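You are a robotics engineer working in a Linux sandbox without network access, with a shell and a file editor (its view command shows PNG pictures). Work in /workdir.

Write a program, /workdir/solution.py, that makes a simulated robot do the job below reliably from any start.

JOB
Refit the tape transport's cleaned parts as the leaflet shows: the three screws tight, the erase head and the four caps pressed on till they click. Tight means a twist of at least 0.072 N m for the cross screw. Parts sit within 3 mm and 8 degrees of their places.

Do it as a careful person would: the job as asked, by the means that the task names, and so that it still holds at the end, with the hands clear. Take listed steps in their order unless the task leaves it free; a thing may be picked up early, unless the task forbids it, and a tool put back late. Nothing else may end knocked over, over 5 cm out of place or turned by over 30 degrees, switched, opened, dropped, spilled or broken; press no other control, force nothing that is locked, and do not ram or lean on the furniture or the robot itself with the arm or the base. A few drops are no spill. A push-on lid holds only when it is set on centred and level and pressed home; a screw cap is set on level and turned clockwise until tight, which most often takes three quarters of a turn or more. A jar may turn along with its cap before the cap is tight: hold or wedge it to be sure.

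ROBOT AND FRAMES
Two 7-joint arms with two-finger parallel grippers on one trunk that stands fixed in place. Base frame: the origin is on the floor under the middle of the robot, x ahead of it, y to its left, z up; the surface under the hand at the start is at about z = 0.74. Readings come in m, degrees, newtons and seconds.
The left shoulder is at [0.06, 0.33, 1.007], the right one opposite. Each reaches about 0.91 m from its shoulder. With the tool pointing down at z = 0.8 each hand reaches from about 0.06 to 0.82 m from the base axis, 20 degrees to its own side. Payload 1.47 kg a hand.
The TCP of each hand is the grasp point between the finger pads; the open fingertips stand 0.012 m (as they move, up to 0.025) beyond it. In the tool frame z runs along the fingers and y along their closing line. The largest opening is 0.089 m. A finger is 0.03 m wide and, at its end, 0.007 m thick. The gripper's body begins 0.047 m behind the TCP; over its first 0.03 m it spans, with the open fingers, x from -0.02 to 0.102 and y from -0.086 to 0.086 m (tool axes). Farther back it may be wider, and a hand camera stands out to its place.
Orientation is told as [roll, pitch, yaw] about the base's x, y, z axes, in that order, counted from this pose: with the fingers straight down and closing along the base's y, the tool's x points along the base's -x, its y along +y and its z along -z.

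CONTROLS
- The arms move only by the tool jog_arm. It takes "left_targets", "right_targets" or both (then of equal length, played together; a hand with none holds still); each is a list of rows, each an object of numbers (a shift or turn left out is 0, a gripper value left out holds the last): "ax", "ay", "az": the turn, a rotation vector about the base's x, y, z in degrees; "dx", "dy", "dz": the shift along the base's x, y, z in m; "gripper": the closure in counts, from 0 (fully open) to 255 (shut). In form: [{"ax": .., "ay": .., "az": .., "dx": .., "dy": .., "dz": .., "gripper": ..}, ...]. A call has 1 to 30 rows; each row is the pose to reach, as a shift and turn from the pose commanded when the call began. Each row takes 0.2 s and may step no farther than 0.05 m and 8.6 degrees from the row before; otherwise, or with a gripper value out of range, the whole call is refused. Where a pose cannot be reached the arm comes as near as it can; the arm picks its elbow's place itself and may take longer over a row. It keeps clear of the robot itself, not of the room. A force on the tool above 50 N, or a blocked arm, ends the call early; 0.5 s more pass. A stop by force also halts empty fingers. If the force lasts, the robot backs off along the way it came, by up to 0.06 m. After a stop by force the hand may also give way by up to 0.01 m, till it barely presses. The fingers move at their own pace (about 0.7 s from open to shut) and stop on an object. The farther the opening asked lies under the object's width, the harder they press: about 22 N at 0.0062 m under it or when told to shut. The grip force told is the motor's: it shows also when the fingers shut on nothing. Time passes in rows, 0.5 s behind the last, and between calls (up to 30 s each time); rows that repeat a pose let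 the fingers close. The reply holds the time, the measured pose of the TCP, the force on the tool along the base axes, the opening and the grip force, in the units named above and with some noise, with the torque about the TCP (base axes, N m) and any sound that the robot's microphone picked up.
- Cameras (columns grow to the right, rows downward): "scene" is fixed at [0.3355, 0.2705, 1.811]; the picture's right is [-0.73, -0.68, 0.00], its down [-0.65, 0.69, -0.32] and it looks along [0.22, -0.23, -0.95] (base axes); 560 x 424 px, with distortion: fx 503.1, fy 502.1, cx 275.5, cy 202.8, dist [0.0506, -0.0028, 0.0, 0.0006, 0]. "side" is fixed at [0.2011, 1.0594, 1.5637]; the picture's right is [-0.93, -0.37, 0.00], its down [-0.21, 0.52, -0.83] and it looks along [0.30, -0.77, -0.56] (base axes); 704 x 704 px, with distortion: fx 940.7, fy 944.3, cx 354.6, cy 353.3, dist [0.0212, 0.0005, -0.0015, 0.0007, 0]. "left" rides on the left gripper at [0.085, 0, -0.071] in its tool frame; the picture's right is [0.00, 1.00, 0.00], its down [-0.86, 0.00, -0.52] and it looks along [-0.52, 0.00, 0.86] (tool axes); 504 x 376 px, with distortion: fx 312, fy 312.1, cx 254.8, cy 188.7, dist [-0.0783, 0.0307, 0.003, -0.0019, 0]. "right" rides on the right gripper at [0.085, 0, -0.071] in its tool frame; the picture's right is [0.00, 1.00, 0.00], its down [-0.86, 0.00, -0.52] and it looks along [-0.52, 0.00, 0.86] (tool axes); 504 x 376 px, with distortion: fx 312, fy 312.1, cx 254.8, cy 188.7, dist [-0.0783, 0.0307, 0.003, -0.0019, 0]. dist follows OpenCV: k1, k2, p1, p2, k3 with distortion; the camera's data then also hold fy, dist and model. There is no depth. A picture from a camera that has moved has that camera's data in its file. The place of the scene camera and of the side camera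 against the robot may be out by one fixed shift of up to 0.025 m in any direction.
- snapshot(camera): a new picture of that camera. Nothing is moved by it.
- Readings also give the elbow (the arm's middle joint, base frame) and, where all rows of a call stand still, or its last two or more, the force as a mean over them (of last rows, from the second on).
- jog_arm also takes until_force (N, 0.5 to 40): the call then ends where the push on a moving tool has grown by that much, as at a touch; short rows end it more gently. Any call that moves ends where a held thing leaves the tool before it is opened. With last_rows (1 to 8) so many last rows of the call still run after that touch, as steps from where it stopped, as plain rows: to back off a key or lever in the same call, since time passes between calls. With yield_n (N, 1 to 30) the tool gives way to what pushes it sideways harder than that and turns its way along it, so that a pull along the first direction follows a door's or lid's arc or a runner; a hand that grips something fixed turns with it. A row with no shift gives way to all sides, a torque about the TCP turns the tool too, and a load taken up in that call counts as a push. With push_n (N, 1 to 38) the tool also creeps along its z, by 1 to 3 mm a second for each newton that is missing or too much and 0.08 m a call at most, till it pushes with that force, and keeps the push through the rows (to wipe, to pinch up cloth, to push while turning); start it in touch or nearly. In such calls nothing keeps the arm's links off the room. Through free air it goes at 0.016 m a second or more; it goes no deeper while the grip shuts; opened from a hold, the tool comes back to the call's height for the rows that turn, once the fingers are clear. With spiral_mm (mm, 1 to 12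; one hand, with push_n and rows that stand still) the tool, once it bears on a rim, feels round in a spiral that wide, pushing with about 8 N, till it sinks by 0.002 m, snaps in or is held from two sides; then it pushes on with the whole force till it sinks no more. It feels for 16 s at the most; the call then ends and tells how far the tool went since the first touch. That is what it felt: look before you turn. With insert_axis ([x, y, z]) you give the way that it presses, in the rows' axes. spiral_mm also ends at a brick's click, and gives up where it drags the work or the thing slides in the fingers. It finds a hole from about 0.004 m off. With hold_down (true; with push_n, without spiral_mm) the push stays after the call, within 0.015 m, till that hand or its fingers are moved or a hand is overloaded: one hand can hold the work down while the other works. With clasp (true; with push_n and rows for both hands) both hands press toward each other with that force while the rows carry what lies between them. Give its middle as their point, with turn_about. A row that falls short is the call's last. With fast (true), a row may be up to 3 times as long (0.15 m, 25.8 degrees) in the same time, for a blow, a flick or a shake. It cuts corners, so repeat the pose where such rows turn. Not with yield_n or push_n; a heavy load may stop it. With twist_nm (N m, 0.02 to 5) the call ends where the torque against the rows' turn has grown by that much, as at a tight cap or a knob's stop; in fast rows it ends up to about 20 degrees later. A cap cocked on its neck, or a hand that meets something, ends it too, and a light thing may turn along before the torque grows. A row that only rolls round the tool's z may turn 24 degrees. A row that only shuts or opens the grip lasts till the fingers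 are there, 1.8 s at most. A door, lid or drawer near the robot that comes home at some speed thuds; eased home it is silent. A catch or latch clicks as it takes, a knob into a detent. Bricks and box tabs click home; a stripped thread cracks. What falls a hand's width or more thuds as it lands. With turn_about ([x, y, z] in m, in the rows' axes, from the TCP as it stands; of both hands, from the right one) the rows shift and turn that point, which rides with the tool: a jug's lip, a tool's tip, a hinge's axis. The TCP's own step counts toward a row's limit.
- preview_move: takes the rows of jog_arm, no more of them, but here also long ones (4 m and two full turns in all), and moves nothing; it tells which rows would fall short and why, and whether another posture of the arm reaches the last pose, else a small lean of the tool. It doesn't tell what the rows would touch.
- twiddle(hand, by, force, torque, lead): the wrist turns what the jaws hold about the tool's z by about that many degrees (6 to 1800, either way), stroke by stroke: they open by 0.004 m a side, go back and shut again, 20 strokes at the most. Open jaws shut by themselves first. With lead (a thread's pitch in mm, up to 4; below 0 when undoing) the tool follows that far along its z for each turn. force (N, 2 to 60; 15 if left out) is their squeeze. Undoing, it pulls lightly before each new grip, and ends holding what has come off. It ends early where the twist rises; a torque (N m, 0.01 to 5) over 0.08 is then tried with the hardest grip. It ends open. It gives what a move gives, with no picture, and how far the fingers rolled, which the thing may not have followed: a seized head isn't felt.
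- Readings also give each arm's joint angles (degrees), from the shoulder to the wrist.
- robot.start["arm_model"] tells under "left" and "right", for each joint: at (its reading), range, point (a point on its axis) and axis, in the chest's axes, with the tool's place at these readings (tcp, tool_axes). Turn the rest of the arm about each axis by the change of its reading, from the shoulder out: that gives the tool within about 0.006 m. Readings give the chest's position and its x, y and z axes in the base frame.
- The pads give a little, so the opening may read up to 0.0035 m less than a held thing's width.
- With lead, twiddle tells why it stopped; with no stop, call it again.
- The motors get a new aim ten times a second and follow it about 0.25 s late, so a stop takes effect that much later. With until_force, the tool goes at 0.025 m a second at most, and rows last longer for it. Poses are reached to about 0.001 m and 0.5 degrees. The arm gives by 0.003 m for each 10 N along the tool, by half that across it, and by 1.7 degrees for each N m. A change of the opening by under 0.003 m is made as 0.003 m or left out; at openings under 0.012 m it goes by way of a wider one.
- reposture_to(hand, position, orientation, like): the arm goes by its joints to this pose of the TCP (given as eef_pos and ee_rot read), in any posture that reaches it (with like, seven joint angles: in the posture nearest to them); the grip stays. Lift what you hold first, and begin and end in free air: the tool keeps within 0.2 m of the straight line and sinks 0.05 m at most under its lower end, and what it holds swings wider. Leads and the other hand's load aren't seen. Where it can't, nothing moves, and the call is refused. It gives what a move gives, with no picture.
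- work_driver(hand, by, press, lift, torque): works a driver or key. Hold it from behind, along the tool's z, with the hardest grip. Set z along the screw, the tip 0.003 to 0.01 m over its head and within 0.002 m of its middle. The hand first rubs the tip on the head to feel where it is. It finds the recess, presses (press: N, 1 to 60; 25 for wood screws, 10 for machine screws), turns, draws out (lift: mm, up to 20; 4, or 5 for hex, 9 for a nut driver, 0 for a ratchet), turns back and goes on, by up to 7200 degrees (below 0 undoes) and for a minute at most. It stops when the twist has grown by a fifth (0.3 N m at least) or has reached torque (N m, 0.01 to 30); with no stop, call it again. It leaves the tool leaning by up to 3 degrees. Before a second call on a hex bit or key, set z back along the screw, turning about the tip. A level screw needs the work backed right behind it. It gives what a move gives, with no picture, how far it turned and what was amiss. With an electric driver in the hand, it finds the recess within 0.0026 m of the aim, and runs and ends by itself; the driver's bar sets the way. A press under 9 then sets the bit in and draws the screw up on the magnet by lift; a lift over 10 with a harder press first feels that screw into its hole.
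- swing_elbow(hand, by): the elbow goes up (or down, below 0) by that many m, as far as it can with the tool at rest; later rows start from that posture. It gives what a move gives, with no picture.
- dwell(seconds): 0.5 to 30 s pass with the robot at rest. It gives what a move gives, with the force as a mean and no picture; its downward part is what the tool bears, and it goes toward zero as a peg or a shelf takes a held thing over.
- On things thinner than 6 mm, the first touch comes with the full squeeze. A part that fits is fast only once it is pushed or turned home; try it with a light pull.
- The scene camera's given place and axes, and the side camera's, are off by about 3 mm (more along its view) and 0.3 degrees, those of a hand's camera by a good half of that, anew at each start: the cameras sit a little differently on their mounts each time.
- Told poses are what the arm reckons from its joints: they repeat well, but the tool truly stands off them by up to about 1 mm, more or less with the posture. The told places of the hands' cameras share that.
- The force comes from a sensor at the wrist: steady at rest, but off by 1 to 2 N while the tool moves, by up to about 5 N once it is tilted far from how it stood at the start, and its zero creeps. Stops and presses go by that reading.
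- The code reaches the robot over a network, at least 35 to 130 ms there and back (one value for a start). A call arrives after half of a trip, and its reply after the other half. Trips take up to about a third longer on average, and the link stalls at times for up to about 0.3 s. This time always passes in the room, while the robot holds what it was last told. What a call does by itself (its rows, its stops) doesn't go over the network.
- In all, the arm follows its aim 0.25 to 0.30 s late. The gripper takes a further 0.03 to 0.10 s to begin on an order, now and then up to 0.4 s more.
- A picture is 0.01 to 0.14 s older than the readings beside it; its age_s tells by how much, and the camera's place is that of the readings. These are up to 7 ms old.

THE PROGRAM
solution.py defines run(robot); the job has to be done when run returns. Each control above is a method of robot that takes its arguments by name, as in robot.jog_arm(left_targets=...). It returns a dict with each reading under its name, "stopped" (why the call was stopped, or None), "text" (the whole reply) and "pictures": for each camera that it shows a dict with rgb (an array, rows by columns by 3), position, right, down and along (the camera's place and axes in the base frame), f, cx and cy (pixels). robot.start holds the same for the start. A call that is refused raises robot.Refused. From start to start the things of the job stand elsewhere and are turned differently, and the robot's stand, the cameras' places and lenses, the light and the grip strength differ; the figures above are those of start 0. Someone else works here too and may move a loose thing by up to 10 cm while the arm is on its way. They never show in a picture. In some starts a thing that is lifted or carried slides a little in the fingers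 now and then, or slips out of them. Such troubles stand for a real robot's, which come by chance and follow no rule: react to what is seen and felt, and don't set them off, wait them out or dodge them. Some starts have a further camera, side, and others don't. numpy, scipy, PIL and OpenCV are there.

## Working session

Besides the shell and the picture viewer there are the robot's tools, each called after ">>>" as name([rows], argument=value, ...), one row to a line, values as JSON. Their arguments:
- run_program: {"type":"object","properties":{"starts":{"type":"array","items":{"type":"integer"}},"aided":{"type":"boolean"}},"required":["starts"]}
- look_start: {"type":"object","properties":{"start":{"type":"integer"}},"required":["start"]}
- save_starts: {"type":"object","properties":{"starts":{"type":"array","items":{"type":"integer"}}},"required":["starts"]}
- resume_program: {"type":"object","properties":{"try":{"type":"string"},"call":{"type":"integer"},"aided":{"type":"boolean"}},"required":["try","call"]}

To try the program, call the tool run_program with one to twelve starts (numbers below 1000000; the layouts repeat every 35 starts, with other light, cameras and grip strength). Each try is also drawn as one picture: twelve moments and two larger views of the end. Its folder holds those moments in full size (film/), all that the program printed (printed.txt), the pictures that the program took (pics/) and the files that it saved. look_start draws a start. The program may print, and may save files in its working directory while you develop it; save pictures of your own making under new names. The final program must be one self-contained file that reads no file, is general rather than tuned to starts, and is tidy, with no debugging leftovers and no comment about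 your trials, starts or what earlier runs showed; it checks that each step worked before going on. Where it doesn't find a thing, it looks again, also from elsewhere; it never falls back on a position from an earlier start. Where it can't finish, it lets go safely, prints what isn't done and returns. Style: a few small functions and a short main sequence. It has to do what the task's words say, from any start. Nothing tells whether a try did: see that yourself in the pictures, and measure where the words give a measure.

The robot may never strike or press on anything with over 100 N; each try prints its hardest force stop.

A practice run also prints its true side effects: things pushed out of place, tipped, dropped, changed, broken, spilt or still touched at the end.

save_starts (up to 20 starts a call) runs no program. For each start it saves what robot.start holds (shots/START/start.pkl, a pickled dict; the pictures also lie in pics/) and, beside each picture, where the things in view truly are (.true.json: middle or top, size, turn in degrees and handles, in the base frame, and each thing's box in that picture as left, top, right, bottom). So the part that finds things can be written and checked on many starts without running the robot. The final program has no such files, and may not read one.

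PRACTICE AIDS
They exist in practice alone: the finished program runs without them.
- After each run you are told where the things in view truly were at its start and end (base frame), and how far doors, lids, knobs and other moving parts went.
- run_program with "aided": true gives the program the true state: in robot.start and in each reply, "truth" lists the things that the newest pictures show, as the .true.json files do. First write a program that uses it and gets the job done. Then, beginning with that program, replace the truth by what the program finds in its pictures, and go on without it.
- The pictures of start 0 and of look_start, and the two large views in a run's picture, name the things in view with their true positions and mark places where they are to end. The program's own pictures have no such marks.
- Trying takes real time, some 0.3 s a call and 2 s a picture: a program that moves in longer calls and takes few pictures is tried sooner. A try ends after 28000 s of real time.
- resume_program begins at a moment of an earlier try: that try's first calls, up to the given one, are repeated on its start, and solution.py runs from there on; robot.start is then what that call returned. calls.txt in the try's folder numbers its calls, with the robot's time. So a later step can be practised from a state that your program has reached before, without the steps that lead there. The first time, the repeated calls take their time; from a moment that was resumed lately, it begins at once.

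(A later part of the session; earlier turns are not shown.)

```bash
cd /workdir; cat src/40_plan.py src/50_skills.py
```

```text
# ---------------------------------------------------------------- choosing how to hold and carry

OPEN_BY, RELEASE_BY = 0.009, 0.005


class Room:
    """Tells how well a hand fits in among the things on the table."""

    def __init__(self, bench, but=None):
        self.arms, self.relief = bench.arms, bench.relief(but)
        self.snug, self.ample, self.wide = (self.relief.widened(radius) for radius in (1, 3, 9))

    def crowding(self, tools, openings):
        """A cost for how near the hand comes to things; endless where it would touch them."""
        jaws = np.vstack([fingers(opening).edge_points for opening in openings])
        jaws = apply(np.float32(tools), np.float32(jaws[jaws[:, 2] > jaws[:, 2].max() - 0.03][::3]))
        cost = np.where(self.snug.clearance(jaws) < -0.0005, np.inf, np.clip(0.5 - self.ample.clearance(jaws) / 0.002, 0, 2))
        left = np.isfinite(cost)
        body = apply(np.float32(tools[left]), np.float32(body_points(max(openings))))
        cost[left] += np.where(self.ample.clearance(body) < 0.001, np.inf, 3 * (self.wide.clearance(body) < 0.003))
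        return cost

    def strain(self, tools, *openings):
        """For each arm, a cost for each tool pose with the fingers at these openings; endless where it cannot be taken."""
        size, tools = tools.shape[:-2], tools.reshape(-1, 4, 4)
        tilt, skew = angle(tools[:, :3, 2], -Z), abs(angle(tools[:, :3, 1], Z) - 90)
        cost, left = np.full((2, len(tools)), np.inf), (tilt < 68) & (skew < 25)
        for row, arm in zip(cost, self.arms):
            row[left] = (arm.effort(tools[left], 1) + arm.effort(at_least(tools[left], 0.865), 1)) / 2
        left = np.flatnonzero(np.isfinite(cost).any(0))
        for batch in np.array_split(left, 1 + len(left) // 500):
            cost[:, batch] += (tilt[batch] / 45) ** 2 + (skew[batch] / 10) ** 2 + self.crowding(tools[batch], openings)
        return cost.reshape(2, *size)

    def holding(self, kind, pose, spare):
        """The cost of holding a part at a pose and opening the fingers by so much: by arm, turn and grip."""
        grips, widths, _ = kind.grips
        tools = (pose @ kind.turns)[:, None] @ inverse(grips)
        cost = np.empty((2, *tools.shape[:2]))
        for width in np.unique(widths):
            cost[..., widths == width] = self.strain(tools[:, widths == width], width, width + spare)
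        return cost

    def resting_places(self, kind, near, rests=(), taken=()):
        """Poses in which a part can be laid down on free ground: near a point, and where both arms reach."""
        grid, ground = ground_grid(0.01, 0.0).reshape(-1, 3), self.relief.plus(taken)
        level = ground.widened(40).under(grid) - ground.widened(-25).under(grid) < 0.001
        grid = grid[level & (ground.under(grid) < MAT_TOP + MM) & (grid[:, 0] > 0.4) & (grid[:, 0] < 0.72)]
        anchors = near[:2], (0.5, 0), (0.55, 0.2), (0.55, -0.2)
        spots = np.unique([grid[np.linalg.norm(grid[:, :2] - anchor, axis=1).argmin(), :2] for anchor in anchors], axis=0)
        return [laid(kind.shape, rest, np.array([[*spot, yaw, 0, 0]]), ground)[0]
                for spot in spots for rest in rests or kind.rests for yaw in kind.yaws(rest, 60)]


def cheapest(cost, what):
    if not np.isfinite(cost.min()):
        raise Trouble(f"no hand can get at the {what}")
    return np.unravel_index(cost.argmin(), cost.shape)


Move = collections.namedtuple("Move", "arm tool held width opening stop turn")


def plan(bench, part, goals, whim):
    """The next move of a part toward a goal (a seat, or a pose on the table), by way of other stops if one grip won't do."""
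    kind, room = part.kind, Room(bench, part)
    grips, widths, own = kind.grips
    own = own + whim * bench.chance.random(len(own))

    def holding(stop):
        if isinstance(stop, Seat):
            return room.holding(kind, raised(bench.home(stop), stop.drop), RELEASE_BY) + (stop not in goals[:1])
        return room.holding(kind, stop, OPEN_BY)

    spares = OPEN_BY, OPEN_BY / 2
    starts = np.array([room.holding(kind, part.pose, spare) + 2 * i for i, spare in enumerate(spares)])
    start, stops, ends = starts.min((0, 2)), list(goals), [holding(goal) for goal in goals]
    if (start + np.min(ends, (0, 2)) + own).min() > 10:
        stops += room.resting_places(kind, part.middle)
        stops += [seat for seat in SCREW_SEATS[1:] if kind is CROSS_SCREW and seat not in bench.fitted]
        ends += [holding(stop) for stop in stops[len(goals):]]
    least = np.min(ends, 2)
    legs = np.array([(one + least + own).min((1, 2)) + 3 for one in least])
    to_go = np.where(np.arange(len(stops)) < len(goals), 0, np.inf)
    for _ in range(2):
        to_go = np.minimum(to_go, (legs + to_go).min(1))
    stop, side, grip = cheapest(start + least + own + to_go[:, None, None], kind.name)
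    spare, first_turn = cheapest(starts[:, side, :, grip], kind.name)
    return Move(bench.arms[side], part.pose @ kind.turns[first_turn] @ inverse(grips[grip]), Thing(kind, grips[grip]),
                widths[grip], widths[grip] + spares[spare], stops[stop], kind.turns[ends[stop][side, :, grip].argmin()])


def nose_down(point, opening):
    """Tool poses, upright and tilted, that have the fingers' lowest point at a given one."""
    return np.array([shift(point) @ at(0, 0, 3.9) @ facing(yaw, tilt) @ at(12 * np.sign(tilt), 0, 3.9 - fingertip(opening) / MM)
                     for tilt in (0, 15, 30, 45) for yaw in range(0, 360, 15)])


def change_of_hands(bench):
    """A cost for bringing in an arm that is parked."""
    return np.array([[float(apart(arm.aim, arm.parking) < 0.02)] for arm in bench.arms])


# ---------------------------------------------------------------- looking around

def set_up(robot):
    """Brings both arms to an easy posture, measures their cameras and finds the mat."""
    arms, views = (Arm(robot, "left"), Arm(robot, "right")), []
    for arm in arms:
        arm.go(at(450, 330 * arm.sign, 1030) @ DOWN, FULL, step=0.045)
        arm.reposture(at(580, 330 * arm.sign, 1030) @ facing(0))
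        arm.go(arm.aim)
        views.append(arm.calibrate())
        arm.go(arm.parking, step=0.045)
    bench = Bench(find_mat(views), arms)
    for arm, other in zip(arms, arms[::-1]):
        arm.bench, arm.other = bench, other
    return bench


def survey(bench):
    """Looks the whole table over, from slightly other places each time, and notes what lies where."""
    views, stray = [], bench.chance.uniform(-15, 15, 2)
    for arm in sorted(bench.arms, key=lambda arm: apart(arm.aim, arm.parking) < 0.02):
        for x, z, tilt, stations in ((-45, 182, 0, (400, 240, 80)), (80, 165, 22, (80, 240, 400))):
            for y in stations:
                pose = bench.mat @ at(x + stray[0], y * arm.sign + stray[1], z) @ facing(0, tilt)
                while not np.isfinite(arm.effort(pose, 1)):
                    pose = shift((arm.parking - pose)[:3, 3] * [0.05, 0.05, 0]) @ pose
                arm.travel(pose, FULL)
                views.append(arm.look())
    bench.mat = fit_mat(bench.mat, views)
    take_stock(bench, views)


def close_look(bench, spot):
    """Two views of a spot from close by."""
    choices = np.array(list(itertools.product((0.145, 0.17, 0.2, 0.24), (20, 0, 38, 55), range(0, 360, 20))))
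    middles = np.array([shift(spot) @ facing(yaw, tilt) @ shift(-CAMERA[:3, 3] - distance * CAMERA[:3, 2])
                        for distance, tilt, yaw in choices])
    pairs, room = middles[:, None] @ np.array([at(0, -40, 0), at(0, 40, 0)]), Room(bench)
    rays = spot + unit(apply(pairs, CAMERA[:3, 3]) - spot)[:, :, None] * np.linspace(0.02, 0.07, 12)[:, None]
    cost = (room.strain(raised(pairs, -12), FULL).max(2) + change_of_hands(bench) + 3 * (room.relief.clearance(rays) < 0).sum(1)
            + choices[:, 0] / 0.02 + abs(choices[:, 1] - 20) / 15 + bench.chance.random(len(choices)) / 2
            + [angle(middles[:, :3, 0], arm.aim[:3, 0]) / 90 for arm in bench.arms])
    side, best = cheapest(cost, "place to be looked at")
    arm, views = bench.arms[side], []
    for pose in sorted(pairs[best], key=lambda pose: apart(pose, arm.aim)):
        arm.travel(pose, FULL)
        views.append(arm.look())
    return views


def inspect(bench, kind, spot):
    """Looks closely for a part at a spot; what is seen replaces what was noted there."""
    seen = [(view, bench.evidence(view)) for view in close_look(bench, spot)]
    bench.loose = [thing for thing in bench.loose if thing.kind is not kind or np.linalg.norm(thing.middle - spot) > 0.006]
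    for (view, odds), (shape, pose) in itertools.product(seen, bench.others()):
        blank_out(odds, view, shape.solids, pose)
    part = recognise(kind, spot, seen, bench.relief().widened(-1))
    bench.loose += [part] if part else []
    return part


def locate(bench, kind):
    """A loose part of a kind, seen from close by just now."""
    for _ in range(3):
        for spot in bench.chance.permutation([thing.middle for thing in bench.loose if thing.kind is kind]):
            if part := inspect(bench, kind, spot):
                return part
        while bench.hints.get(kind):
            if part := inspect(bench, kind, bench.hints[kind].pop(0)):
                return part
        survey(bench)
    raise Trouble(f"no {kind.name} is to be seen")


def sight_chassis(bench, views, screens=(), base=None):
    """Corrects the place of the chassis, and of one part on it, by views in which more things stand in the way."""
    for view in views:
        view.screens += list(screens)
    plain = [copy.copy(view) for view in views]
    for view in plain:
        view.screens = view.screens + bench.assembly()[1:]
    pose, agreement = best_fit(CHASSIS, around(bench.chassis, 2), plain, leeway((2, 2, 0.3), (0.05, 0.05, 1)), (4, 3, 2, 1.5, 1, 0.8))
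    if agreement.mean() < 0.25:
        raise Trouble("the chassis is not where it was")
    bench.chassis = pose
    if base:
        part = bench.fitted[base]
        part.pose = inverse(pose) @ fit(part.shape, pose @ part.pose, views, leeway((0.4, 0.4, 0.02), (0.02, 0.02, 2)), (2, 1.5, 1, 0.8))[0]


def sight_load(arm, view):
    """How the held part sits in the hand, as a view shows it; its distance from the camera is taken as known."""
    guess, closing = arm.pose @ arm.held.pose, arm.pose[:3, 1]
    ray, pivot = unit(apply(guess, arm.held.shape.middle) - view.eye), shift(apply(arm.pose, fingertip(arm.width) * Z * 0.8))
    axes = np.array([np.cross(closing, ray), closing, ray])
    guesses = around(guess, 2.5, axes[:1]) + [pivot @ turn(closing, pitch) @ inverse(pivot) @ guess for pitch in (-12, 12)]
    slack = leeway((1, 0.5, 0.06), 0, axes.T) + leeway(0, (0.5, 2, 1), arm.pose)
    pose, agreement = best_fit(arm.held.shape, guesses, [view], slack, (3, 2, 1.5, 1, 1, 0.8))
    if agreement.mean() < 0.2:
        raise Trouble(f"the {arm.held.kind.name} does not sit in the fingers as it was taken")
    return inverse(arm.pose) @ pose


# ---------------------------------------------------------------- handling

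ATTEMPTS = 7


def take(arm, held, width, name):
    """Shuts the fingers on a part of known width."""
    arm.grip(0)
    if not -0.0036 < arm.width - width < 0.0022:
        arm.grip(max(width, arm.width) + OPEN_BY)
        raise Trouble(f"the fingers did not find the {name}")
    arm.held = held


def let_go(arm):
    arm.held = None
    arm.grip(max(arm.width + RELEASE_BY, 0.013))


def lift(arm, millimetres):
    arm.move(between(arm.aim, raised(arm.aim, millimetres), 0.012))


def pick(part, arm, tool, held, width, opening):
    arm.travel(raised(tool, 36), opening)
    if not arm.touch(raised(tool, 4), 5, 0.004):
        arm.touch(raised(tool, -0.7), 3)
    error = (inverse(arm.pose) @ tool)[:3, 3]
    if np.linalg.norm(error) > 0.0025:
        raise Trouble(f"the fingers met something beside the {part.kind.name}")
    take(arm, Thing(part.kind, shift(error * [1, 0, 1]) @ held.pose), width, part.kind.name)
    arm.bench.loose.remove(part)
    lift(arm, 36)


def lay_down(arm, pose):
    """Sets the held part down at a pose."""
    tool, kind = pose @ inverse(arm.held.pose), arm.held.kind
    arm.travel(raised(tool, 14))
    arm.touch(raised(tool, -3), 4, 0.002)
    let_go(arm)
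    arm.bench.loose.append(Thing(kind, kind.levelled(pose)))
    lift(arm, 30)


def insert(arm, seat, symmetry):
    """Puts the held part over its post or into its hole; where it lands on the rim, looks and tries again."""
    bench = arm.bench
    arm.travel(raised(bench.home(seat) @ symmetry @ inverse(arm.held.pose), seat.entry + 9))
    for attempt in range(9):
        view = arm.look()
        grip = sight_load(arm, view)
        sight_chassis(bench, [view], [(arm.held.shape, arm.pose @ grip)], seat.base)
        tool = bench.home(seat) @ symmetry @ inverse(grip)
        if apart(grip, arm.held.pose) > 0.005:
            arm.held.pose = grip
            arm.travel(raised(tool, seat.entry + 9))
            continue
        tool = at(*bench.chance.normal(size=2) * 0.15 * attempt, 0) @ tool
        arm.align(raised(tool, seat.entry + 2.5), grip[:3, 3])
        force = seat.force * (1 + 0.5 * attempt * seat.clicks)
        if not arm.touch(raised(tool, seat.entry - 5), force) or seat.clicks:
            arm.touch(raised(tool, seat.drop - 2 - 5 * seat.clicks), max(force, 5) + 6 * seat.clicks, 0.002)
        short = (arm.pose - tool)[2, 3] / MM
        if short < seat.entry - 3.5:
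            let_go(arm)
            return lift(arm, 24)
        ray, too_high = (grip - arm.mount)[:3, 3], short - np.clip(short, seat.entry - 1.5, seat.entry)
        arm.held.pose = shift(-ray * too_high * MM / (arm.pose[2, :3] @ ray)) @ grip
        arm.go(raised(tool, seat.entry + 6))
    raise Trouble(f"the {seat.name} does not go in")


def press(bench, seat):
    """Presses on a part with the shut fingers."""
    tools = nose_down(apply(bench.home(seat), seat.kind.shape.corners[:, 2].max() * Z), 0)
    turning = [angle(tools[:, :3, 0], arm.aim[:3, 0]) / 90 for arm in bench.arms]
    side, best = cheapest(Room(bench).strain(raised(tools, 2), 0) + change_of_hands(bench) + turning, seat.name)
    arm, tool = bench.arms[side], tools[best]
    arm.travel(raised(tool, seat.entry + 8), 0)
    arm.touch(tool, 5, 0.002)
    arm.touch(raised(tool, -14), 32)
    lift(arm, 24)


def sight_seat(bench, seat):
    """Where a part that was put on its seat is now, and how far it stands too high and aside, in mm."""
    shape = seat.kind.shape
    views = close_look(bench, apply(bench.home(seat), shape.middle))
    sight_chassis(bench, views, base=seat.base)
    home, play = bench.home(seat), 3 if seat.base else 0.3
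    for view in views:
        view.screens += [(part.shape, bench.chassis @ part.pose) for other, part in bench.fitted.items() if other is not seat]
    guesses = [raised(home, height) for height in np.arange(0, seat.entry, 3)]
    pose, agreement = best_fit(shape, guesses, views, leeway((0.6, 0.6, 2), (play, play, 3)), (3, 2, 1.5, 1, 1, 0.8))
    if agreement.mean() < 0.25:
        raise Trouble(f"the {seat.name} is not on its seat")
    marks = shape.middle + np.outer([-0.017, 0.017] if seat.kind.fold < 3 else [0], X)
    errors = (apply(pose, marks) - apply(home, marks)) / MM
    return pose, errors[:, 2].mean(), np.hypot(*errors[:, :2].T).max()


def recover(bench):
    """After a trouble: backs off, lays down what is held, and looks at everything anew."""
    for arm in bench.arms:
        if arm.held and arm.width < 0.002:
            arm.held = None
        if arm.aim[2, 3] < 0.87:
            arm.go(at_least(arm.aim, 0.87), step=0.012)
        if arm.held:
            room, kind = Room(bench), arm.held.kind
            poses = np.array(room.resting_places(kind, arm.aim[:3, 3], kind.rests + [facing(0) @ arm.held.pose]))[:, None] @ kind.turns
            cost = room.strain(raised(poses @ inverse(arm.held.pose), 2), arm.width + RELEASE_BY)[bench.arms.index(arm)]
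            cost += 9 * (np.min([abs(poses[..., 2, :3] - rest[2, :3]).sum(-1) for rest in kind.rests], axis=0) > 0.1)
            lay_down(arm, poses[cheapest(cost, "table")])
    survey(bench)


def carry(bench, part, goals, whim):
    """Makes one move of a part toward a goal; gives the stop that it came to."""
    move = plan(bench, part, goals, whim)
    pick(part, *move[:5])
    if isinstance(move.stop, Seat):
        insert(move.arm, move.stop, move.turn)
    else:
        lay_down(move.arm, move.stop @ move.turn)
    return move.stop


def bring(bench, part, seat, whim):
    """Carries a part to its seat, changing grips on the way if need be; one that stands on its head is tipped over first."""
    kind = seat.kind
    for _ in range(5):
        goals = [seat]
        if (part.pose @ kind.turns)[:, 2, 2].max() < -0.9:
            slants = [turn(Y, slant) @ turn(Z, yaw) for slant in (97.5, 112.5) for yaw in (0, 90)[:1 + (kind.fold < 3)]]
            goals = Room(bench, part).resting_places(kind, part.middle, slants)
        stop = carry(bench, part, goals, whim)
        if stop is seat:
            return
        if isinstance(stop, Seat):
            bench.loose.append(part := Thing(kind, sight_seat(bench, stop)[0]))
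        else:
            part = inspect(bench, kind, bench.loose[-1].middle) or locate(bench, kind)
    raise Trouble(f"the {kind.name} cannot be turned the right way up")


def refit(bench, seat):
    """Fits one part, and checks that it sits right."""
    part, last = None, None
    for attempt in range(ATTEMPTS):
        try:
            clicks = sum(arm.clicks for arm in bench.arms)
            bring(bench, part or locate(bench, seat.kind), seat, attempt / 2)
            bench.fitted[seat] = Thing(seat.kind, seat.pose)
            for _ in range(2 * seat.clicks):
                if sum(arm.clicks for arm in bench.arms) == clicks:
                    press(bench, seat)
            pose, height, aside = sight_seat(bench, seat)
            if abs(height) < 1.5 and aside < (0.8 + 0.2 * attempt if seat.kind.fold < 3 else 2):
                bench.fitted[seat].pose = inverse(bench.chassis) @ raised(pose, -height)
                return
            del bench.fitted[seat]
            part, last = Thing(seat.kind, seat.kind.levelled(pose)), f"the {seat.name} sits askew"
            bench.loose.append(part)
        except Trouble as trouble:
            bench.fitted.pop(seat, None)
            part, last = None, trouble
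            recover(bench)
    raise Trouble(last)
```

```bash
cd /workdir; cat src/60_driver.py src/70_main.py; cat dev/round1.py dev/trace.py mk.sh tools/variants.py
```

```text
# ---------------------------------------------------------------- the screwdriver

RAILS = at(-90.7, -380.3, 6.6) @ turn(Z, 90.25) @ turn(Y, 86.9)
DRIVING_REACH, TIGHT = 0.673, 0.12


def across_handle(station):
    """The driver in a hand that holds it from the side, so many mm from its tip."""
    return at(station, 0, 15) @ turn(Y, -90)


def end_meeting(sign):
    """A handover between a hand that holds the driver from the side and one behind it: tool poses and holds by arm."""
    beside, behind = at(480, 30 * sign, 970) @ turn(X, -30 * sign) @ facing(90 * sign), at(0, 0, 178) @ DOWN @ turn(Z, 90 * sign)
    return {sign: (beside, across_handle(125)), -sign: (beside @ across_handle(125) @ inverse(behind), behind)}


def side_meeting():
    """A handover between two hands that face each other across the handle."""
    right = at(450, 0, 970) @ turn(X, 90) @ facing(0)
    return {-1: (right, across_handle(170)), 1: (right @ at(45, 0, 30) @ turn(X, 180), across_handle(125))}


def meetings_for(worker):
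    """The handovers that take the driver from the right hand, which lifts it, into a hold from behind."""
    return [end_meeting(-1)] if worker.sign > 0 else [side_meeting(), end_meeting(1)]


def sight_driver(arm, view, lengthwise=2.0):
    """How the driver sits in the hand, as its blade shows; its place along the blade is known to so many mm."""
    guess, view = arm.pose @ arm.held.pose, copy.copy(view)
    view.screens = view.screens + [(HANDLE, guess @ at(0, 0, 2))]
    lever = apply(guess, BLADE.middle) - arm.pose[:3, 3]
    slack = leeway((0.5, 0.5, lengthwise), 0, guess) + leeway(0, (0.5, 2, 0.5), arm.pose, lever)
    guesses = [arm.pose @ turn(Y, pitch) @ arm.held.pose for pitch in (0, -1.5, 1.5, -3, 3)]
    pose, agreement = best_fit(BLADE, guesses, [view], slack, (4, 3, 2, 1.5, 1, 1))
    if agreement.mean() < 0.2:
        raise Trouble("the screwdriver does not sit in the fingers as it was taken")
    return inverse(arm.pose) @ pose


def hand_over(bench, meeting):
    giver = next(arm for arm in bench.arms if arm.held)
    taker, (station, hold), (target, new_hold) = giver.other, meeting[giver.sign], meeting[-giver.sign]
    giver.travel(station @ hold @ inverse(giver.held.pose))
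    target = giver.pose @ sight_driver(giver, giver.look()) @ inverse(station @ hold) @ target
    taker.travel(target @ at(0, 0, -70), 0.05)
    try:
        if taker.touch(target, 5, 0.005):
            raise Trouble("the hand met the screwdriver too early")
        take(taker, Thing(SCREWDRIVER, new_hold), 0.0315, "screwdriver")
        giver.held = None
        giver.grip(0.05)
    finally:
        free = giver if taker.held else taker
        free.go(free.aim @ at(0, 0, -70))
        free.park()


def stow_driver(bench, passed):
    """Passes the driver back the way it came and lays it between its rails."""
    while passed:
        hand_over(bench, passed[-1])
        passed.pop()
    arm, home = bench.arms[1], bench.mat @ RAILS
    arm.travel(raised(home @ inverse(arm.held.pose), 60))
    arm.held.pose = sight_driver(arm, arm.look())
    lay_down(arm, home)


def over_screw(arm, head, tip, roll=-140):
    """The tool's pose with the driver's tip on a screw's head, leaning no more than the arm's reach asks."""
    outward = unit((head - arm.shoulder) * [1, 1, 0])
    for lean in range(15):
        tool = shift(head) @ turn(np.cross(outward, Z), lean) @ facing(arm.bearing(head)) @ turn(Z, roll) @ shift(-tip)
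        if np.isfinite(arm.effort(raised(tool, 16), 1)):
            return tool
    raise Trouble("a screw is out of reach")


def roll(arm, degrees, step, **options):
    """Rolls the tool about its own axis; gives how far it got, and whether the twist stopped it."""
    before, axis, count = arm.pose, arm.aim[:3, 2], int(np.ceil(abs(degrees) / step))
    rows = [row_of(np.r_[0, 0, 0, axis * np.radians(degrees) * (i + 1) / count]) for i in range(count)]
    stopped = arm.call("jog_arm", **{f"{arm.side}_targets": rows}, **options)
    arm.aim = arm.pose if stopped or options else arm.aim @ turn(Z, degrees)
    return (swing(before[:3, 0], arm.pose[:3, 0], axis) + 20) % 360 - 20, bool(stopped)


def gauge(arm):
    """Measures how far the driver's tip stands out, by a light touch on the plate of the chassis."""
    spot, tip = apply(arm.bench.chassis, at(22, 28, 0.2)[:3, 3]), arm.held.pose[:3, 3]
    above, tool = over_screw(arm, spot + 0.06 * Z, tip), over_screw(arm, spot, tip)
    arm.travel(above)
    arm.move(between(arm.aim, raised(tool, 18), 0.02))
    if not arm.touch(raised(tool, -15), 3, 0.002):
        raise Trouble("the screwdriver's tip meets nothing")
    arm.held.pose = shift(Z * (apply(arm.pose, tip) - spot)[2]) @ arm.held.pose
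    arm.move(between(arm.aim, above, 0.02))


def stroke(arm, head, tip, degrees, step, push):
    """Sets the driver into a screw, turns it clockwise and comes back; gives what roll() gives, and the tip's depth."""
    tool = over_screw(arm, head, tip)
    arm.align(tool @ at(0, 0, -2.5), tip, 0.0008)
    arm.touch(tool @ at(0, 0, 9), 4)
    log("touch", (head - apply(arm.pose, tip)) / MM)  # dev
    turned, stopped = roll(arm, degrees, step, push_n=push, twist_nm=TIGHT)
    depth = (head - apply(arm.pose, tip))[2]
    log("end", (head - apply(arm.pose, tip)) / MM)  # dev
    arm.move([arm.aim @ at(0, 0, -8)])
    roll(arm, -turned, 24)
    return turned, stopped, depth


def tighten(arm, seat):
    """Drives a screw that stands in its hole till the twist shows that it is tight."""
    bench, total = arm.bench, 0
    head, tip = apply(bench.home(seat), 0.0193 * Z), arm.held.pose[:3, 3]
    arm.travel(over_screw(arm, head + 0.032 * Z, tip))
    arm.go(raised(over_screw(arm, head, tip), 20))
    view = arm.look()
    arm.held.pose = sight_driver(arm, view, 0.1)
    sight_chassis(bench, [view], [(DRIVER, arm.pose @ arm.held.pose)])
    head, tip = apply(bench.chassis @ seat.pose, 0.0193 * Z), arm.held.pose[:3, 3]
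    for _ in range(8):
        turned, stopped, depth = stroke(arm, head - Z * min(total / 360, 4) * 0.0007, tip, *((270, 24, 7) if total < 1000 else (180, 9, 11)))
        total += turned
        if stopped and total > 900:
            break
    finish(arm, head - 0.0029 * Z, tip, seat)
    arm.go(over_screw(arm, head + 0.032 * Z, tip))


def finish(arm, head, tip, seat):
    stroke(arm, head, tip, 90, 6, 11)
    if seat is SCREW_SEATS[2]:
        return
    arm.go(over_screw(arm, head + 0.005 * Z, tip, 0))
    try:
        arm.call("work_driver", hand=arm.side, by=270, press=10, lift=4, torque=0.13)
    except arm.robot.Refused as refusal:
        log("REFUSED", refusal)
        arm.call("dwell", seconds=0.5)
    log("end", (head - apply(arm.pose, tip)) / MM)
    arm.aim = arm.pose
    lift(arm, 12)
    arm.travel(over_screw(arm, head + 0.032 * Z, tip))


def tighten_screws(bench, worker):
    """Fetches the driver, tightens the three screws and puts it back."""
    loose, last = list(SCREW_SEATS), None
    for _ in range(3):
        passed, meetings, right = [], meetings_for(worker), bench.arms[1]
        try:
            driver, hold = locate(bench, SCREWDRIVER), meetings[0][-1][1]
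            pick(driver, right, driver.pose @ inverse(hold), Thing(SCREWDRIVER, hold), 0.0315, 0.044)
            for meeting in meetings if loose else []:
                hand_over(bench, meeting)
                passed.append(meeting)
            while loose:
                if len(loose) == 3: gauge(worker)
                tighten(worker, loose[0])
                loose.pop(0)
            return stow_driver(bench, passed)
        except Trouble as trouble:
            last = trouble
            if any(arm.held and arm.width > 0.02 for arm in bench.arms):
                stow_driver(bench, passed)
            recover(bench)
    raise Trouble(last)


# ---------------------------------------------------------------- moving the chassis

def in_the_way(bench, points, shifts, margins):
    """For each shift of the chassis, which points it would come nearer to than their margins."""
    places = apply(inverse(bench.chassis), points - shifts[:, None, None] * np.linspace(0, 1, 12)[:, None, None])
    gaps = (abs(places[..., :2]) - [0.12, 0.085]).max(-1)
    return gaps.min(1) < np.minimum(margins, gaps[:, 0] - MM)


def crowded_parts(bench, shifts):
    middles = np.reshape([apply(part.pose, part.shape.middle) for part in bench.loose], (-1, 3))
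    return in_the_way(bench, middles, shifts, [min(part.shape.radius, 0.03) + 0.015 for part in bench.loose])


def choose_worker(bench):
    """The arm that is to drive the screws, and the shift of the chassis that brings them into its reach."""
    holes = apply(bench.chassis, [seat.pose[:3, 3] for seat in SCREW_SEATS])
    shifts = np.array([[x, y, 0] for x in range(-150, 1, 5) for y in range(-150, 151, 5)]) * MM
    lengths = np.linalg.norm(shifts, axis=1)
    spans = np.array([np.linalg.norm((holes + shifts[:, None] - arm.shoulder)[..., :2], axis=2).max(1) for arm in bench.arms])
    cost = (lengths > 0) + lengths / 0.03 + (np.maximum(spans - DRIVING_REACH, 0) / 0.015) ** 2
    cost += 50 * in_the_way(bench, apply(bench.mat, HOLDERS.corners[::5]), shifts, 0.015).any(1)
    cost += crowded_parts(bench, shifts) @ [6 if part.kind is THRUST_WASHER else 1.5 for part in bench.loose]
    side, best = cheapest(cost + [[0], [0.3]], "screws")
    return bench.arms[side], shifts[best]


def clear_way(bench, way):
    """Sets aside the parts that a shift of the chassis would push."""
    taken = [(CHASSIS, shift(share * way) @ bench.chassis) for share in (0.5, 1)]
    for _ in range(8):
        part = next(itertools.compress(bench.loose, crowded_parts(bench, way[None])[0]), None)
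        if part is None:
            return
        if part := inspect(bench, part.kind, part.middle):
            carry(bench, part, Room(bench, part).resting_places(part.kind, part.middle, taken=taken), 0)
    raise Trouble("parts keep lying in the way of the chassis")


def drag(bench, way):
    """Slides the chassis over the mat by its drum."""
    for attempt in range(3):
        goal, spot = bench.chassis[:3, 3] + way, apply(bench.chassis, at(-20, 42, 2.5)[:3, 3])
        clear_way(bench, way)
        sight_chassis(bench, close_look(bench, spot))
        tools = nose_down(apply(bench.chassis, at(-20, 42, 2.5)[:3, 3]), 0.0575)
        cost = Room(bench).strain(tools, 0.07) + [arm.effort(at_least(shift(way) @ tools, 0.865), 1) for arm in bench.arms]
        side, best = cheapest(cost + abs(tools[:, :3, 0] @ unit(way)), "chassis")
        arm, tool = bench.arms[side], tools[best]
        arm.travel(raised(tool, 40), 0.07)
        arm.touch(tool, 5, 0.004)
        take(arm, None, 0.0575, "drum")
        arm.touch(shift(way) @ tool, 38, 0.004)
        bench.chassis = shift((arm.pose - tool)[:3, 3] * [1, 1, 0]) @ bench.chassis
        arm.grip(0.07)
        lift(arm, 40)
        survey(bench)
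        way = (goal - bench.chassis[:3, 3]) * [1, 1, 0]
        if np.linalg.norm(way) < 0.008:
            return
    raise Trouble("the chassis does not slide")


# ---------------------------------------------------------------- the job

def run(robot):
    bench, tight = None, False
    seats = [DRUM_SEAT, AUDIO_SEAT, *SCREW_SEATS]
    try:
        bench = set_up(robot)
        survey(bench)
        origin = bench.chassis[:3, 3]
        worker, way = choose_worker(bench)
        if way.any():
            drag(bench, way)
        for seat in seats:
            refit(bench, seat)
        tighten_screws(bench, worker)
        tight = True
        for seat in LATER_SEATS:
            refit(bench, seat)
        if np.linalg.norm(origin - bench.chassis[:3, 3]) > 0.03:
            drag(bench, (origin - bench.chassis[:3, 3]) * [1, 1, 0])
    except (Trouble, robot.Refused) as trouble:
        undone = [seat.name for seat in seats + LATER_SEATS if not bench or seat not in bench.fitted]
        print(f"Stopped: {trouble}. Not done: {', '.join(undone + ['tightening the screws'] * (not tight))}.")
    for arm in bench.arms if bench else ():
        arm.park()


# ================================================================ development variants
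BUDGET, ATTEMPTS = 45 * 60, 3
VARIANTS = VARIANT_TABLE


class TimeUp(Exception):
    pass


def _budget(self, control, _inner=Arm.call, **k):
    if time.time() - DEV["t0"] > BUDGET:
        raise TimeUp()
    return _inner(self, control, **k)


Arm.call = _budget


def run(robot):
    variant = VARIANTS.get(tuple(robot.start["left_eef_pos"]), "parts")
    log("variant", variant)
    bench = set_up(robot)
    log("mounts", [dd(CAMERA, arm.mount) for arm in bench.arms], "mat", pp(bench.mat))
    survey(bench)
    worker, way = choose_worker(bench)
    steps = [lambda: drag(bench, way)] * bool(way.any())
    steps += [lambda seat=seat: refit(bench, seat) for seat in [DRUM_SEAT, AUDIO_SEAT, *SCREW_SEATS]]
    steps += [lambda: tighten_screws(bench, worker)] * (variant == "driver")
    steps += [lambda seat=seat: refit(bench, seat) for seat in LATER_SEATS]
    try:
        for step in steps:
            try:
                step()
            except (Trouble, robot.Refused, KeyError) as trouble:
                log("STEP FAILED", repr(trouble))
                print("failed:", trouble)
        for arm in bench.arms:
            arm.park()
    except TimeUp:
        print("time up")


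# ================================================================ development tracing
import builtins, pickle, time, traceback, sys, warnings
warnings.simplefilter("ignore", UserWarning)
np.set_printoptions(suppress=True, linewidth=200, precision=4)
DEV = dict(n=0, depth=0, t=0, calls=0, t0=time.time(), fits=[], quiet=0)


def log(*a):
    with open("log.txt", "a") as f:
        builtins.print(f"{DEV['t']:7.1f} #{DEV['calls']:<4d}" + " " * DEV["depth"], *a, file=f)


def pp(p):
    return (p[:3, 3] * 1e3).round(1).tolist() + Rotation.from_matrix(p[:3, :3]).as_euler("xyz", degrees=True).round(1).tolist()


def dd(a, b):
    d = difference(a, b)
    return (d[:3] * 1e3).round(1).tolist() + np.degrees(d[3:]).round(1).tolist()


NAMES = {id(v): k for k, v in list(globals().items()) if isinstance(v, Shape)}
NAMES.update({id(k.shape): k.name for k in LOOSE_KINDS})


def brief(x):
    if isinstance(x, (Seat, Kind)):
        return x.name
    if isinstance(x, Arm):
        return x.side[0].upper()
    if isinstance(x, Thing):
        return f"<{x.kind.name} {pp(x.pose)} {np.round(getattr(x, 'note', ()), 2).tolist()}>"
    if isinstance(x, np.ndarray):
        return str(pp(x)) if x.shape == (4, 4) else str((x * 1e3).round(1).tolist()) if x.size < 7 else "arr"
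    if isinstance(x, (tuple, list)):
        return "(" + ", ".join(brief(v) for v in x[:6]) + ")"
    if isinstance(x, (float, np.floating)):
        return f"{x:.4g}"
    return str(x) if isinstance(x, (int, str, bool, np.bool_)) or x is None else "."


def traced(name, owner=None, show=True):
    inner = getattr(owner, name) if owner else globals()[name]

    def outer(*a, **k):
        log(name, *[brief(x) for x in a] if show else [], *[f"{n}={brief(v)}" for n, v in k.items()])
        DEV["depth"] += 1
        c0 = time.process_time()
        try:
            out = inner(*a, **k)
            cpu = time.process_time() - c0
            if out is not None or cpu > 20:
                log("->", brief(out), f"cpu {cpu:.0f}" * (cpu > 3))
            return out
        except Exception as e:
            if not getattr(e, "told", 0):
                log("!!", type(e).__name__, e, "" if isinstance(e, Trouble) else traceback.format_exc(limit=-4))
                e.told = 1
            raise
        finally:
            DEV["depth"] -= 1
    setattr(owner, name, outer) if owner else globals().__setitem__(name, outer)


def _call(self, control, _inner=Arm.call, **k):
    out = _inner(self, control, **k)
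    DEV["t"] = self.reply["t"]
    DEV["calls"] += 1
    text = " | ".join(l for l in self.reply["text"].split("\n") if not l.startswith(("left_", "right_", "t:", "chest", "left joints", "right joints")))
    text = text.replace("the force on the tool changed by as much as was asked; the commanded pose now lies on the row's line, as far along as the tool got", "FORCE")
    opts = {n: v for n, v in k.items() if not n.endswith("targets") and n not in ("hand", "position", "orientation", "like")}
    rows = k.get(self.side + "_targets", [])
    if text or opts or out or (rows and "gripper" in rows[0] and len(rows) == 2) or abs(self.read("contact_force")).max() > 6:
        log(f". {self.side[0].upper()} {control[:4]} {len(rows)} {opts} {(self.read('eef_pos') * 1e3).round(1).tolist()} F{self.read('contact_force').tolist()} T{self.read('wrist_torque').tolist()} w{self.width * 1e3:.1f}/{self.read('finger_force')}", text[:400])
    with open("moves.txt", "a") as f:
        builtins.print(DEV["t"], DEV["calls"], self.side[0], control, len(rows), pp(self.pose), self.read("joint angles").tolist(), self.read("contact_force").tolist(), self.width, round(time.time() - DEV["t0"]), file=f)
    return out


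def _look(self, _inner=Arm.look):
    snapshot, got = self.robot.snapshot, {}

    class Spy:
        def snapshot(_, **k):
            got.update(snapshot(**k))
            return got
    robot, self.robot = self.robot, Spy()
    try:
        view = _inner(self)
    finally:
        self.robot = robot
    DEV["calls"] += 1
    view.n = DEV["n"]
    DEV["n"] += 1
    d = {k: v for k, v in self.reply.items() if k != "pictures"}
    d.update(pictures=got["pictures"], tool=self.pose, width=self.width, side=self.side, mount=self.mount, held=self.held and (self.held.kind.name, self.held.pose))
    if self.bench:
        b = self.bench
        d["bench"] = dict(mat=b.mat, chassis=b.chassis, loose=[(t.kind.name, t.pose) for t in b.loose], fitted=[(s.name, t.pose) for s, t in b.fitted.items()])
    pickle.dump(d, open(f"snap_{view.n:03d}_{self.side[0]}.pkl", "wb"))
    return view


def _best_fit(shape, guesses, views, *a, _inner=best_fit, **k):
    pose, agreement = _inner(shape, guesses, views, *a, **k)
    if not DEV["quiet"]:
        log(f"fit {NAMES.get(id(shape))} v{[getattr(v, 'n', -1) for v in views]} moved {dd(guesses[0], pose)} agree {agreement.mean():.2f} n{len(agreement)}")
        with open("fits.pkl", "ab") as f:
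            pickle.dump((NAMES.get(id(shape)), [getattr(v, "n", -1) for v in views], guesses[0], pose), f)
    return pose, agreement


def _recognise(*a, _inner=recognise):
    DEV["quiet"] += 1
    try:
        return _inner(*a)
    finally:
        DEV["quiet"] -= 1


def _take_stock(bench, views, _inner=take_stock):
    c0 = time.process_time()
    _inner(bench, views)
    log("stock v", views[0].n, "chassis", pp(bench.chassis), "missing", [k.name for k in LOOSE_KINDS for _ in range(bench.missing(k))], f"cpu {time.process_time() - c0:.0f}")


def _run(robot, _inner=run):
    try:
        _inner(robot)
    except Exception:
        log("CRASH", traceback.format_exc(limit=-5))
        builtins.print("CRASH")
    log("end; real", round(time.time() - DEV["t0"]), "cpu", round(time.process_time()))


Arm.call, Arm.look, best_fit, recognise, take_stock, run = _call, _look, _best_fit, _recognise, _take_stock, _run
for _name in "survey inspect locate plan pick clear_way lay_down insert press sight_seat recover refit hand_over stow_driver gauge tighten stroke finish tighten_screws choose_worker drag sight_driver".split():
    if _name in globals():
        traced(_name)
# sh mk.sh dev [extra files] | sh mk.sh final
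if [ "$1" = final ]; then cat src/*.py | grep -v '# dev$' > solution.py
else shift; cat src/*.py "$@" dev/trace.py > ${OUT:-solution.py}; fi
"""python tools/variants.py dev/roundN.py driver:1,2,3 other:4 -> /tmp/variant.py"""
import sys,pickle
T={tuple(pickle.load(open(f'/workdir/shots/{n}/start.pkl','rb'))['left_eef_pos']):a.split(':')[0] for a in sys.argv[2:] for n in a.split(':')[1].split(',')}
open('/tmp/variant.py','w').write(open(sys.argv[1]).read().replace('VARIANT_TABLE',repr(T)))
```

```bash
cd /workdir; cat tools/lg.sh; ls runs | tail -15; grep -n "insert" runs/026_start12/log.txt | head; sh tools/lg.sh 026 12 60 200 230 | head -150
```

```text
# sh tools/lg.sh run start from to [width]   (call numbers) compact log
awk -v a=$3 -v b=$4 '{n=substr($2,2)+0} $2 ~ /^#/ && n>=a && n<=b' runs/$1_start$2/log.txt | grep -vE 'w88.8/|locate|^ *[0-9.]+ #[0-9]+ +(pick|-> None)' | sed -E "s/^ *[0-9.]+ #//; s/ +/ /g; s/jog_ //; s/'until_force': /uf/; s/stopped in row [0-9]+ \((left|right) hand\): //; s/, /,/g; s/ T\[[^]]*\]//; s/-0\.0([],])/0\1/g; s/\.0([],])/\1/g" | awk '$0!=p; {p=$0}' | cut -c1-${5:-190}
025_start7
025_start8
025_start9
026_start0
026_start1
026_start12
026_start13
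026_start15
026_start20
026_start3
026_start4
026_start5
026_start6
026_start7
026_start9
20:  105.7 #62    insert L head drum [0.0, 0.0, 0.0, 0.0, 0.0, 0.0]
43:  146.7 #90    insert R audio head [0.0, 0.0, 0.0, 0.0, 0.0, 0.0]
65:  184.4 #116   insert R audio head's screw [0.0, 0.0, 0.0, 0.0, 0.0, -165.0]
118:  303.5 #201   insert R left drum screw [0.0, 0.0, 0.0, 0.0, 0.0, 15.0]
176:  491.5 #319   insert R left drum screw [0.0, 0.0, 0.0, 0.0, 0.0, 0.0]
223:  669.1 #434   insert R left drum screw [0.0, 0.0, 0.0, 0.0, 0.0, 15.0]
278:  924.1 #593   insert R right drum screw [0.0, 0.0, 0.0, 0.0, 0.0, 180.0]
60 . L 6 {uf3} [575.5,302.6,769.7] F[0.4,0.2,0.4] w66.8/0.0 
61 . L 2 {} [575.5,302.6,769.9] F[0.2,0,0.5] w58.0/27.6 
62 insert L head drum [0,0,0,0,0,0]
65 fit head drum v[16] moved [0.1,-0.1,-0.1,-0.5,-0.4,-0.3] agree 0.58 n328
65 fit CHASSIS v[16] moved [-0.8,-0.7,-0.4,0,0,-0.1] agree 0.51 n944
67 . L 9 {uf7.0} [522,-20.3,829] F[0,-0.3,-0.5] w58.0/27.3 
68 . L 8 {uf7.0} [522.4,-20.5,817.8] F[0,-0.1,2.3] w58.0/27.9 
69 . L 2 {} [522.4,-20.4,817.8] F[0.4,0.2,0.2] w63.3/0.1 
70 sight_seat . head drum
76 fit CHASSIS v[17,18] moved [0.1,0.1,-0.3,-0.1,0,0.1] agree 0.48 n2023
76 fit head drum v[17,18] moved [0.2,0.1,-0.2,-0.1,0,-0.2] agree 0.59 n662
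76 -> ([522.2,-19.7,794.8,-0.1,0.1,89.7],-0.2357,0.2706) 
76 refit . audio head
76 inspect . audio head [741.8,-183.5,766.7]
84 -> <audio head [742,-183.6,750.2,-0.4,-0.3,115] [0.55,2.04,0]> 
84 plan . <audio head [742,-183.6,750.2,-0.4,-0.3,115] [0.55,2.04,0]> (audio head) 0
84 -> (R,[743.1,-186.6,789.2,-179.7,-0.4,25],<audio head [0,-3,39,180,0,-90] []>,0.017,0.026,audio head) 
87 . R 10 {uf5} [743.2,-186.3,793.2] F[-0.1,0,0.3] w25.6/0.1 
88 . R 6 {uf3} [742.8,-186.4,788.6] F[-0.3,0.2,0] w25.6/0.0 
89 . R 2 {} [743,-186.5,788.9] F[0,-0.2,0.4] w16.8/27.8 
90 insert R audio head [0,0,0,0,0,0]
93 fit audio head v[21] moved [0,1.3,-0.3,0,1.5,-0.2] agree 0.59 n213
93 fit CHASSIS v[21] moved [1,0.7,1.4,0.1,0,0] agree 0.37 n744
95 . R 9 {uf7.0} [506.4,44.5,827.6] F[0.4,0.2,0.1] w16.8/27.9 
96 . R 4 {uf7.0} [506.7,44.6,826.7] F[-1.7,-1.8,5.5] w16.8/27.8 
97 . R 2 {} [506.6,44.5,826.7] F[-0.2,0,0.2] w22.0/0.0 
98 sight_seat . audio head
104 fit CHASSIS v[22,23] moved [-0.1,-0.7,1.5,0,0,0] agree 0.54 n1694
104 fit audio head v[22,23] moved [-0.1,0.4,0.2,0.1,0,0.1] agree 0.56 n704
104 -> ([507,48.7,788.2,0,-0.2,89.8],0.2058,0.4306) 
104 refit . audio head's screw
104 inspect . screw [647.3,-340.2,751.3]
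110 -> <screw [651.3,-349.9,750,0,-82.5,-67.3] [0.42,2,1]> 
110 plan . <screw [651.3,-349.9,750,0,-82.5,-67.3] [0.42,2,1]> (audio head's screw) 0
110 -> (R,[639.8,-322.5,773.1,180,-60,-67.3],<screw [-5.2,0,37.2,180,-22.5,180] []>,0.0084,0.0174,audio head's screw) 
113 . R 10 {uf5} [639.8,-323.1,776.9] F[-0.6,-3.1,-0.2] w17.6/0.0 
114 . R 6 {uf3} [639.5,-322.9,773.7] F[-1.2,-3.1,2.6] w17.6/0.2 
115 . R 2 {} [639.3,-322.9,773.6] F[-2,-3.2,2.8] w8.8/28.0 
116 insert R audio head's screw [0,0,0,0,0,-165]
120 fit screw v[26] moved [-0.3,-0.2,0.4,0.2,-0.1,-0.1] agree 0.37 n111
120 fit CHASSIS v[26] moved [-2.6,0.4,-0.7,0,0,0] agree 0.37 n1284
124 . R 9 {uf2.5} [499.6,84.7,829.8] F[-0.5,-1,0.2] w8.8/27.3 FORCE
126 fit screw v[27] moved [-0.1,-0.1,0.5,0.7,0,-0.1] agree 0.43 n108
126 fit CHASSIS v[27] moved [-0.5,0.9,-0.2,0,0,-0.1] agree 0.40 n1228
129 . R 9 {uf2.5} [499.8,85.8,829.6] F[-0.4,-1.3,0.6] w8.8/28.1 FORCE
131 fit screw v[28] moved [0,0.1,0,0.6,0,-0.2] agree 0.41 n108
131 fit CHASSIS v[28] moved [0,0.1,-0.1,0,0,0] agree 0.38 n1238
137 . R 9 {uf2.5} [499.9,86,829.3] F[-0.2,-1.2,0.5] w8.8/28.6 FORCE
139 fit screw v[29] moved [0,0.1,0,0.3,-0.1,-0.1] agree 0.42 n108
139 fit CHASSIS v[29] moved [0,-0.2,-0.1,0,0,-0.1] agree 0.38 n1232
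141 . R 9 {uf2.5} [499.3,86.9,829.2] F[-0.5,-1.2,0.5] w8.8/27.9 FORCE
143 fit screw v[30] moved [0,0,0,0.2,-0.1,-0.1] agree 0.43 n108
143 fit CHASSIS v[30] moved [0.2,-0.1,0,0,0,0] agree 0.39 n1249
148 . R 9 {uf2.5} [499.9,84.7,829.3] F[-0.4,-1.2,0.5] w8.8/27.8 FORCE
150 fit screw v[31] moved [0,0,0,0,-0.1,-0.1] agree 0.44 n108
150 fit CHASSIS v[31] moved [0.1,0.4,0,0,0,0] agree 0.40 n1228
152 . R 9 {uf2.5} [499.8,85.7,829.4] F[-0.3,-1.2,0.2] w8.8/27.7 FORCE
154 fit screw v[32] moved [0,0,0,0.1,0,0] agree 0.44 n106
154 fit CHASSIS v[32] moved [-0.3,-0.2,0.2,0,0,0] agree 0.39 n1242
157 . R 9 {uf2.5} [500,84.9,829] F[-0.4,-1.4,0.5] w8.8/28.3 FORCE
159 fit screw v[33] moved [0,0,0,0.1,0,0] agree 0.43 n106
159 fit CHASSIS v[33] moved [0,-0.2,0,0,0,0] agree 0.38 n1250
163 . R 9 {uf2.5} [500.8,84.3,825.1] F[-0.5,-1.7,0] w8.8/28.3 
164 . R 4 {uf5} [500.5,84.3,819.3] F[-0.1,-3.8,0.7] w8.8/28.1 
165 . R 2 {} [500.7,84.9,819.4] F[-0.4,-1.2,-0.1] w14.0/0.1 
166 sight_seat . audio head's screw
172 fit CHASSIS v[34,35] moved [0.7,-2.6,0.8,0,0,0.1] agree 0.58 n1277
172 fit screw v[34,35] moved [0.2,-0.3,-0.2,-1.4,-1.6,0] agree 0.56 n138
172 -> ([504.9,62.7,787.5,-1.6,1.3,89.7],-0.2519,0.06506) 
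172 refit . left drum screw
172 inspect . screw [587.8,-191.9,751.2]
178 -> <screw [589.4,-185,750,0,-82.5,54.4] [0.3,2.03,1]> 
178 plan . <screw [589.4,-185,750,0,-82.5,54.4] [0.3,2.03,1]> (left drum screw) 0
178 -> (R,[586.2,-189.5,773.2,180,0,54.4],<screw [5.5,0,23.2,180,-82.5,180] []>,0.0084,0.0174,[605.2,-221.7,750,0,82.5,-60]) 
181 . R 10 {uf5} [586.2,-189.3,777.9] F[-0.1,0.1,0.3] w17.2/0.1 
182 . R 6 {uf3} [586.4,-189,773.2] F[-0.4,0.2,0.6] w17.2/0.1 FORCE
183 . R 2 {} [586.4,-189,773.2] F[-0.3,0.2,0.2] w8.8/27.7 
184 lay_down R [605.2,-221.7,750,0,82.5,-60]
187 . R 10 {uf4} [607.7,-225.9,773.1] F[-0.3,0.2,0.5] w8.8/28.0 FORCE
188 . R 2 {} [607.6,-226,773.2] F[-0.5,-0.1,0.9] w14.0/0.4 
189 inspect . screw [610,-230,751.2]
195 -> <screw [603.1,-220.5,749.8,0,-82.5,118.5] [0.36,1.32,1]> 
195 plan . <screw [603.1,-220.5,749.8,0,-82.5,118.5] [0.36,1.32,1]> (left drum screw) 0
195 -> (R,[618.5,-248.8,771.2,180,-67.5,118.5],<screw [-7.4,0,38,180,-15,180] []>,0.0084,0.0174,left drum screw) 
198 . R 10 {uf5} [618.5,-249,775] F[-1,1.3,0.4] w17.6/0.0 
199 . R 6 {uf3} [618.6,-249.1,771.4] F[-1.2,0.9,3.1] w17.6/0.0 
200 . R 2 {} [619,-249.3,771.3] F[-1.5,0.9,3.5] w8.8/27.9 
```

```bash
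cd /workdir; grep -n "erase" runs/026_start*/log.txt | grep -E "insert|press|!!" | cut -c1-150 | head -30; grep -l "snap" runs/026_start*/log.txt
```

```text
runs/026_start13/log.txt:258:  824.0 #501   insert R erase head [0.0, 0.0, 0.0, 0.0, 0.0, 180.0]
runs/026_start3/log.txt:233: 1046.5 #610   insert L erase head [0.0, 0.0, 0.0, 0.0, 0.0, 0.0]
runs/026_start6/log.txt:235:  731.4 #424    !! Trouble no hand can get at the erase head 
runs/026_start6/log.txt:246:  815.4 #471    !! Trouble no hand can get at the erase head 
runs/026_start6/log.txt:257:  901.9 #518    !! Trouble no hand can get at the erase head 
runs/026_start6/log.txt:263:  953.2 #557   !! Trouble no hand can get at the erase head 
runs/026_start7/log.txt:179:  778.1 #422   insert L erase head [0.0, 0.0, 0.0, 0.0, 0.0, 0.0]
runs/026_start7/log.txt:185:  797.2 #431   press . erase head
runs/026_start7/log.txt:188:  823.4 #439   press . erase head
runs/026_start7/log.txt:204:  853.5 #458   insert R erase head [0.0, 0.0, 0.0, 0.0, 0.0, 180.0]
runs/026_start7/log.txt:212:  870.0 #470   press . erase head
runs/026_start7/log.txt:215:  881.2 #475   press . erase head
runs/026_start7/log.txt:223:  898.0 #486    !! Trouble the erase head is not on its seat 
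runs/026_start7/log.txt:235:  986.8 #533    !! Trouble no hand can get at the erase head 
runs/026_start7/log.txt:241: 1037.3 #572   !! Trouble no hand can get at the erase head 
runs/026_start9/log.txt:278:  921.5 #547   insert R erase head [0.0, 0.0, 0.0, 0.0, 0.0, 0.0]
runs/026_start9/log.txt:286:  951.2 #565   press . erase head
runs/026_start3/log.txt
```

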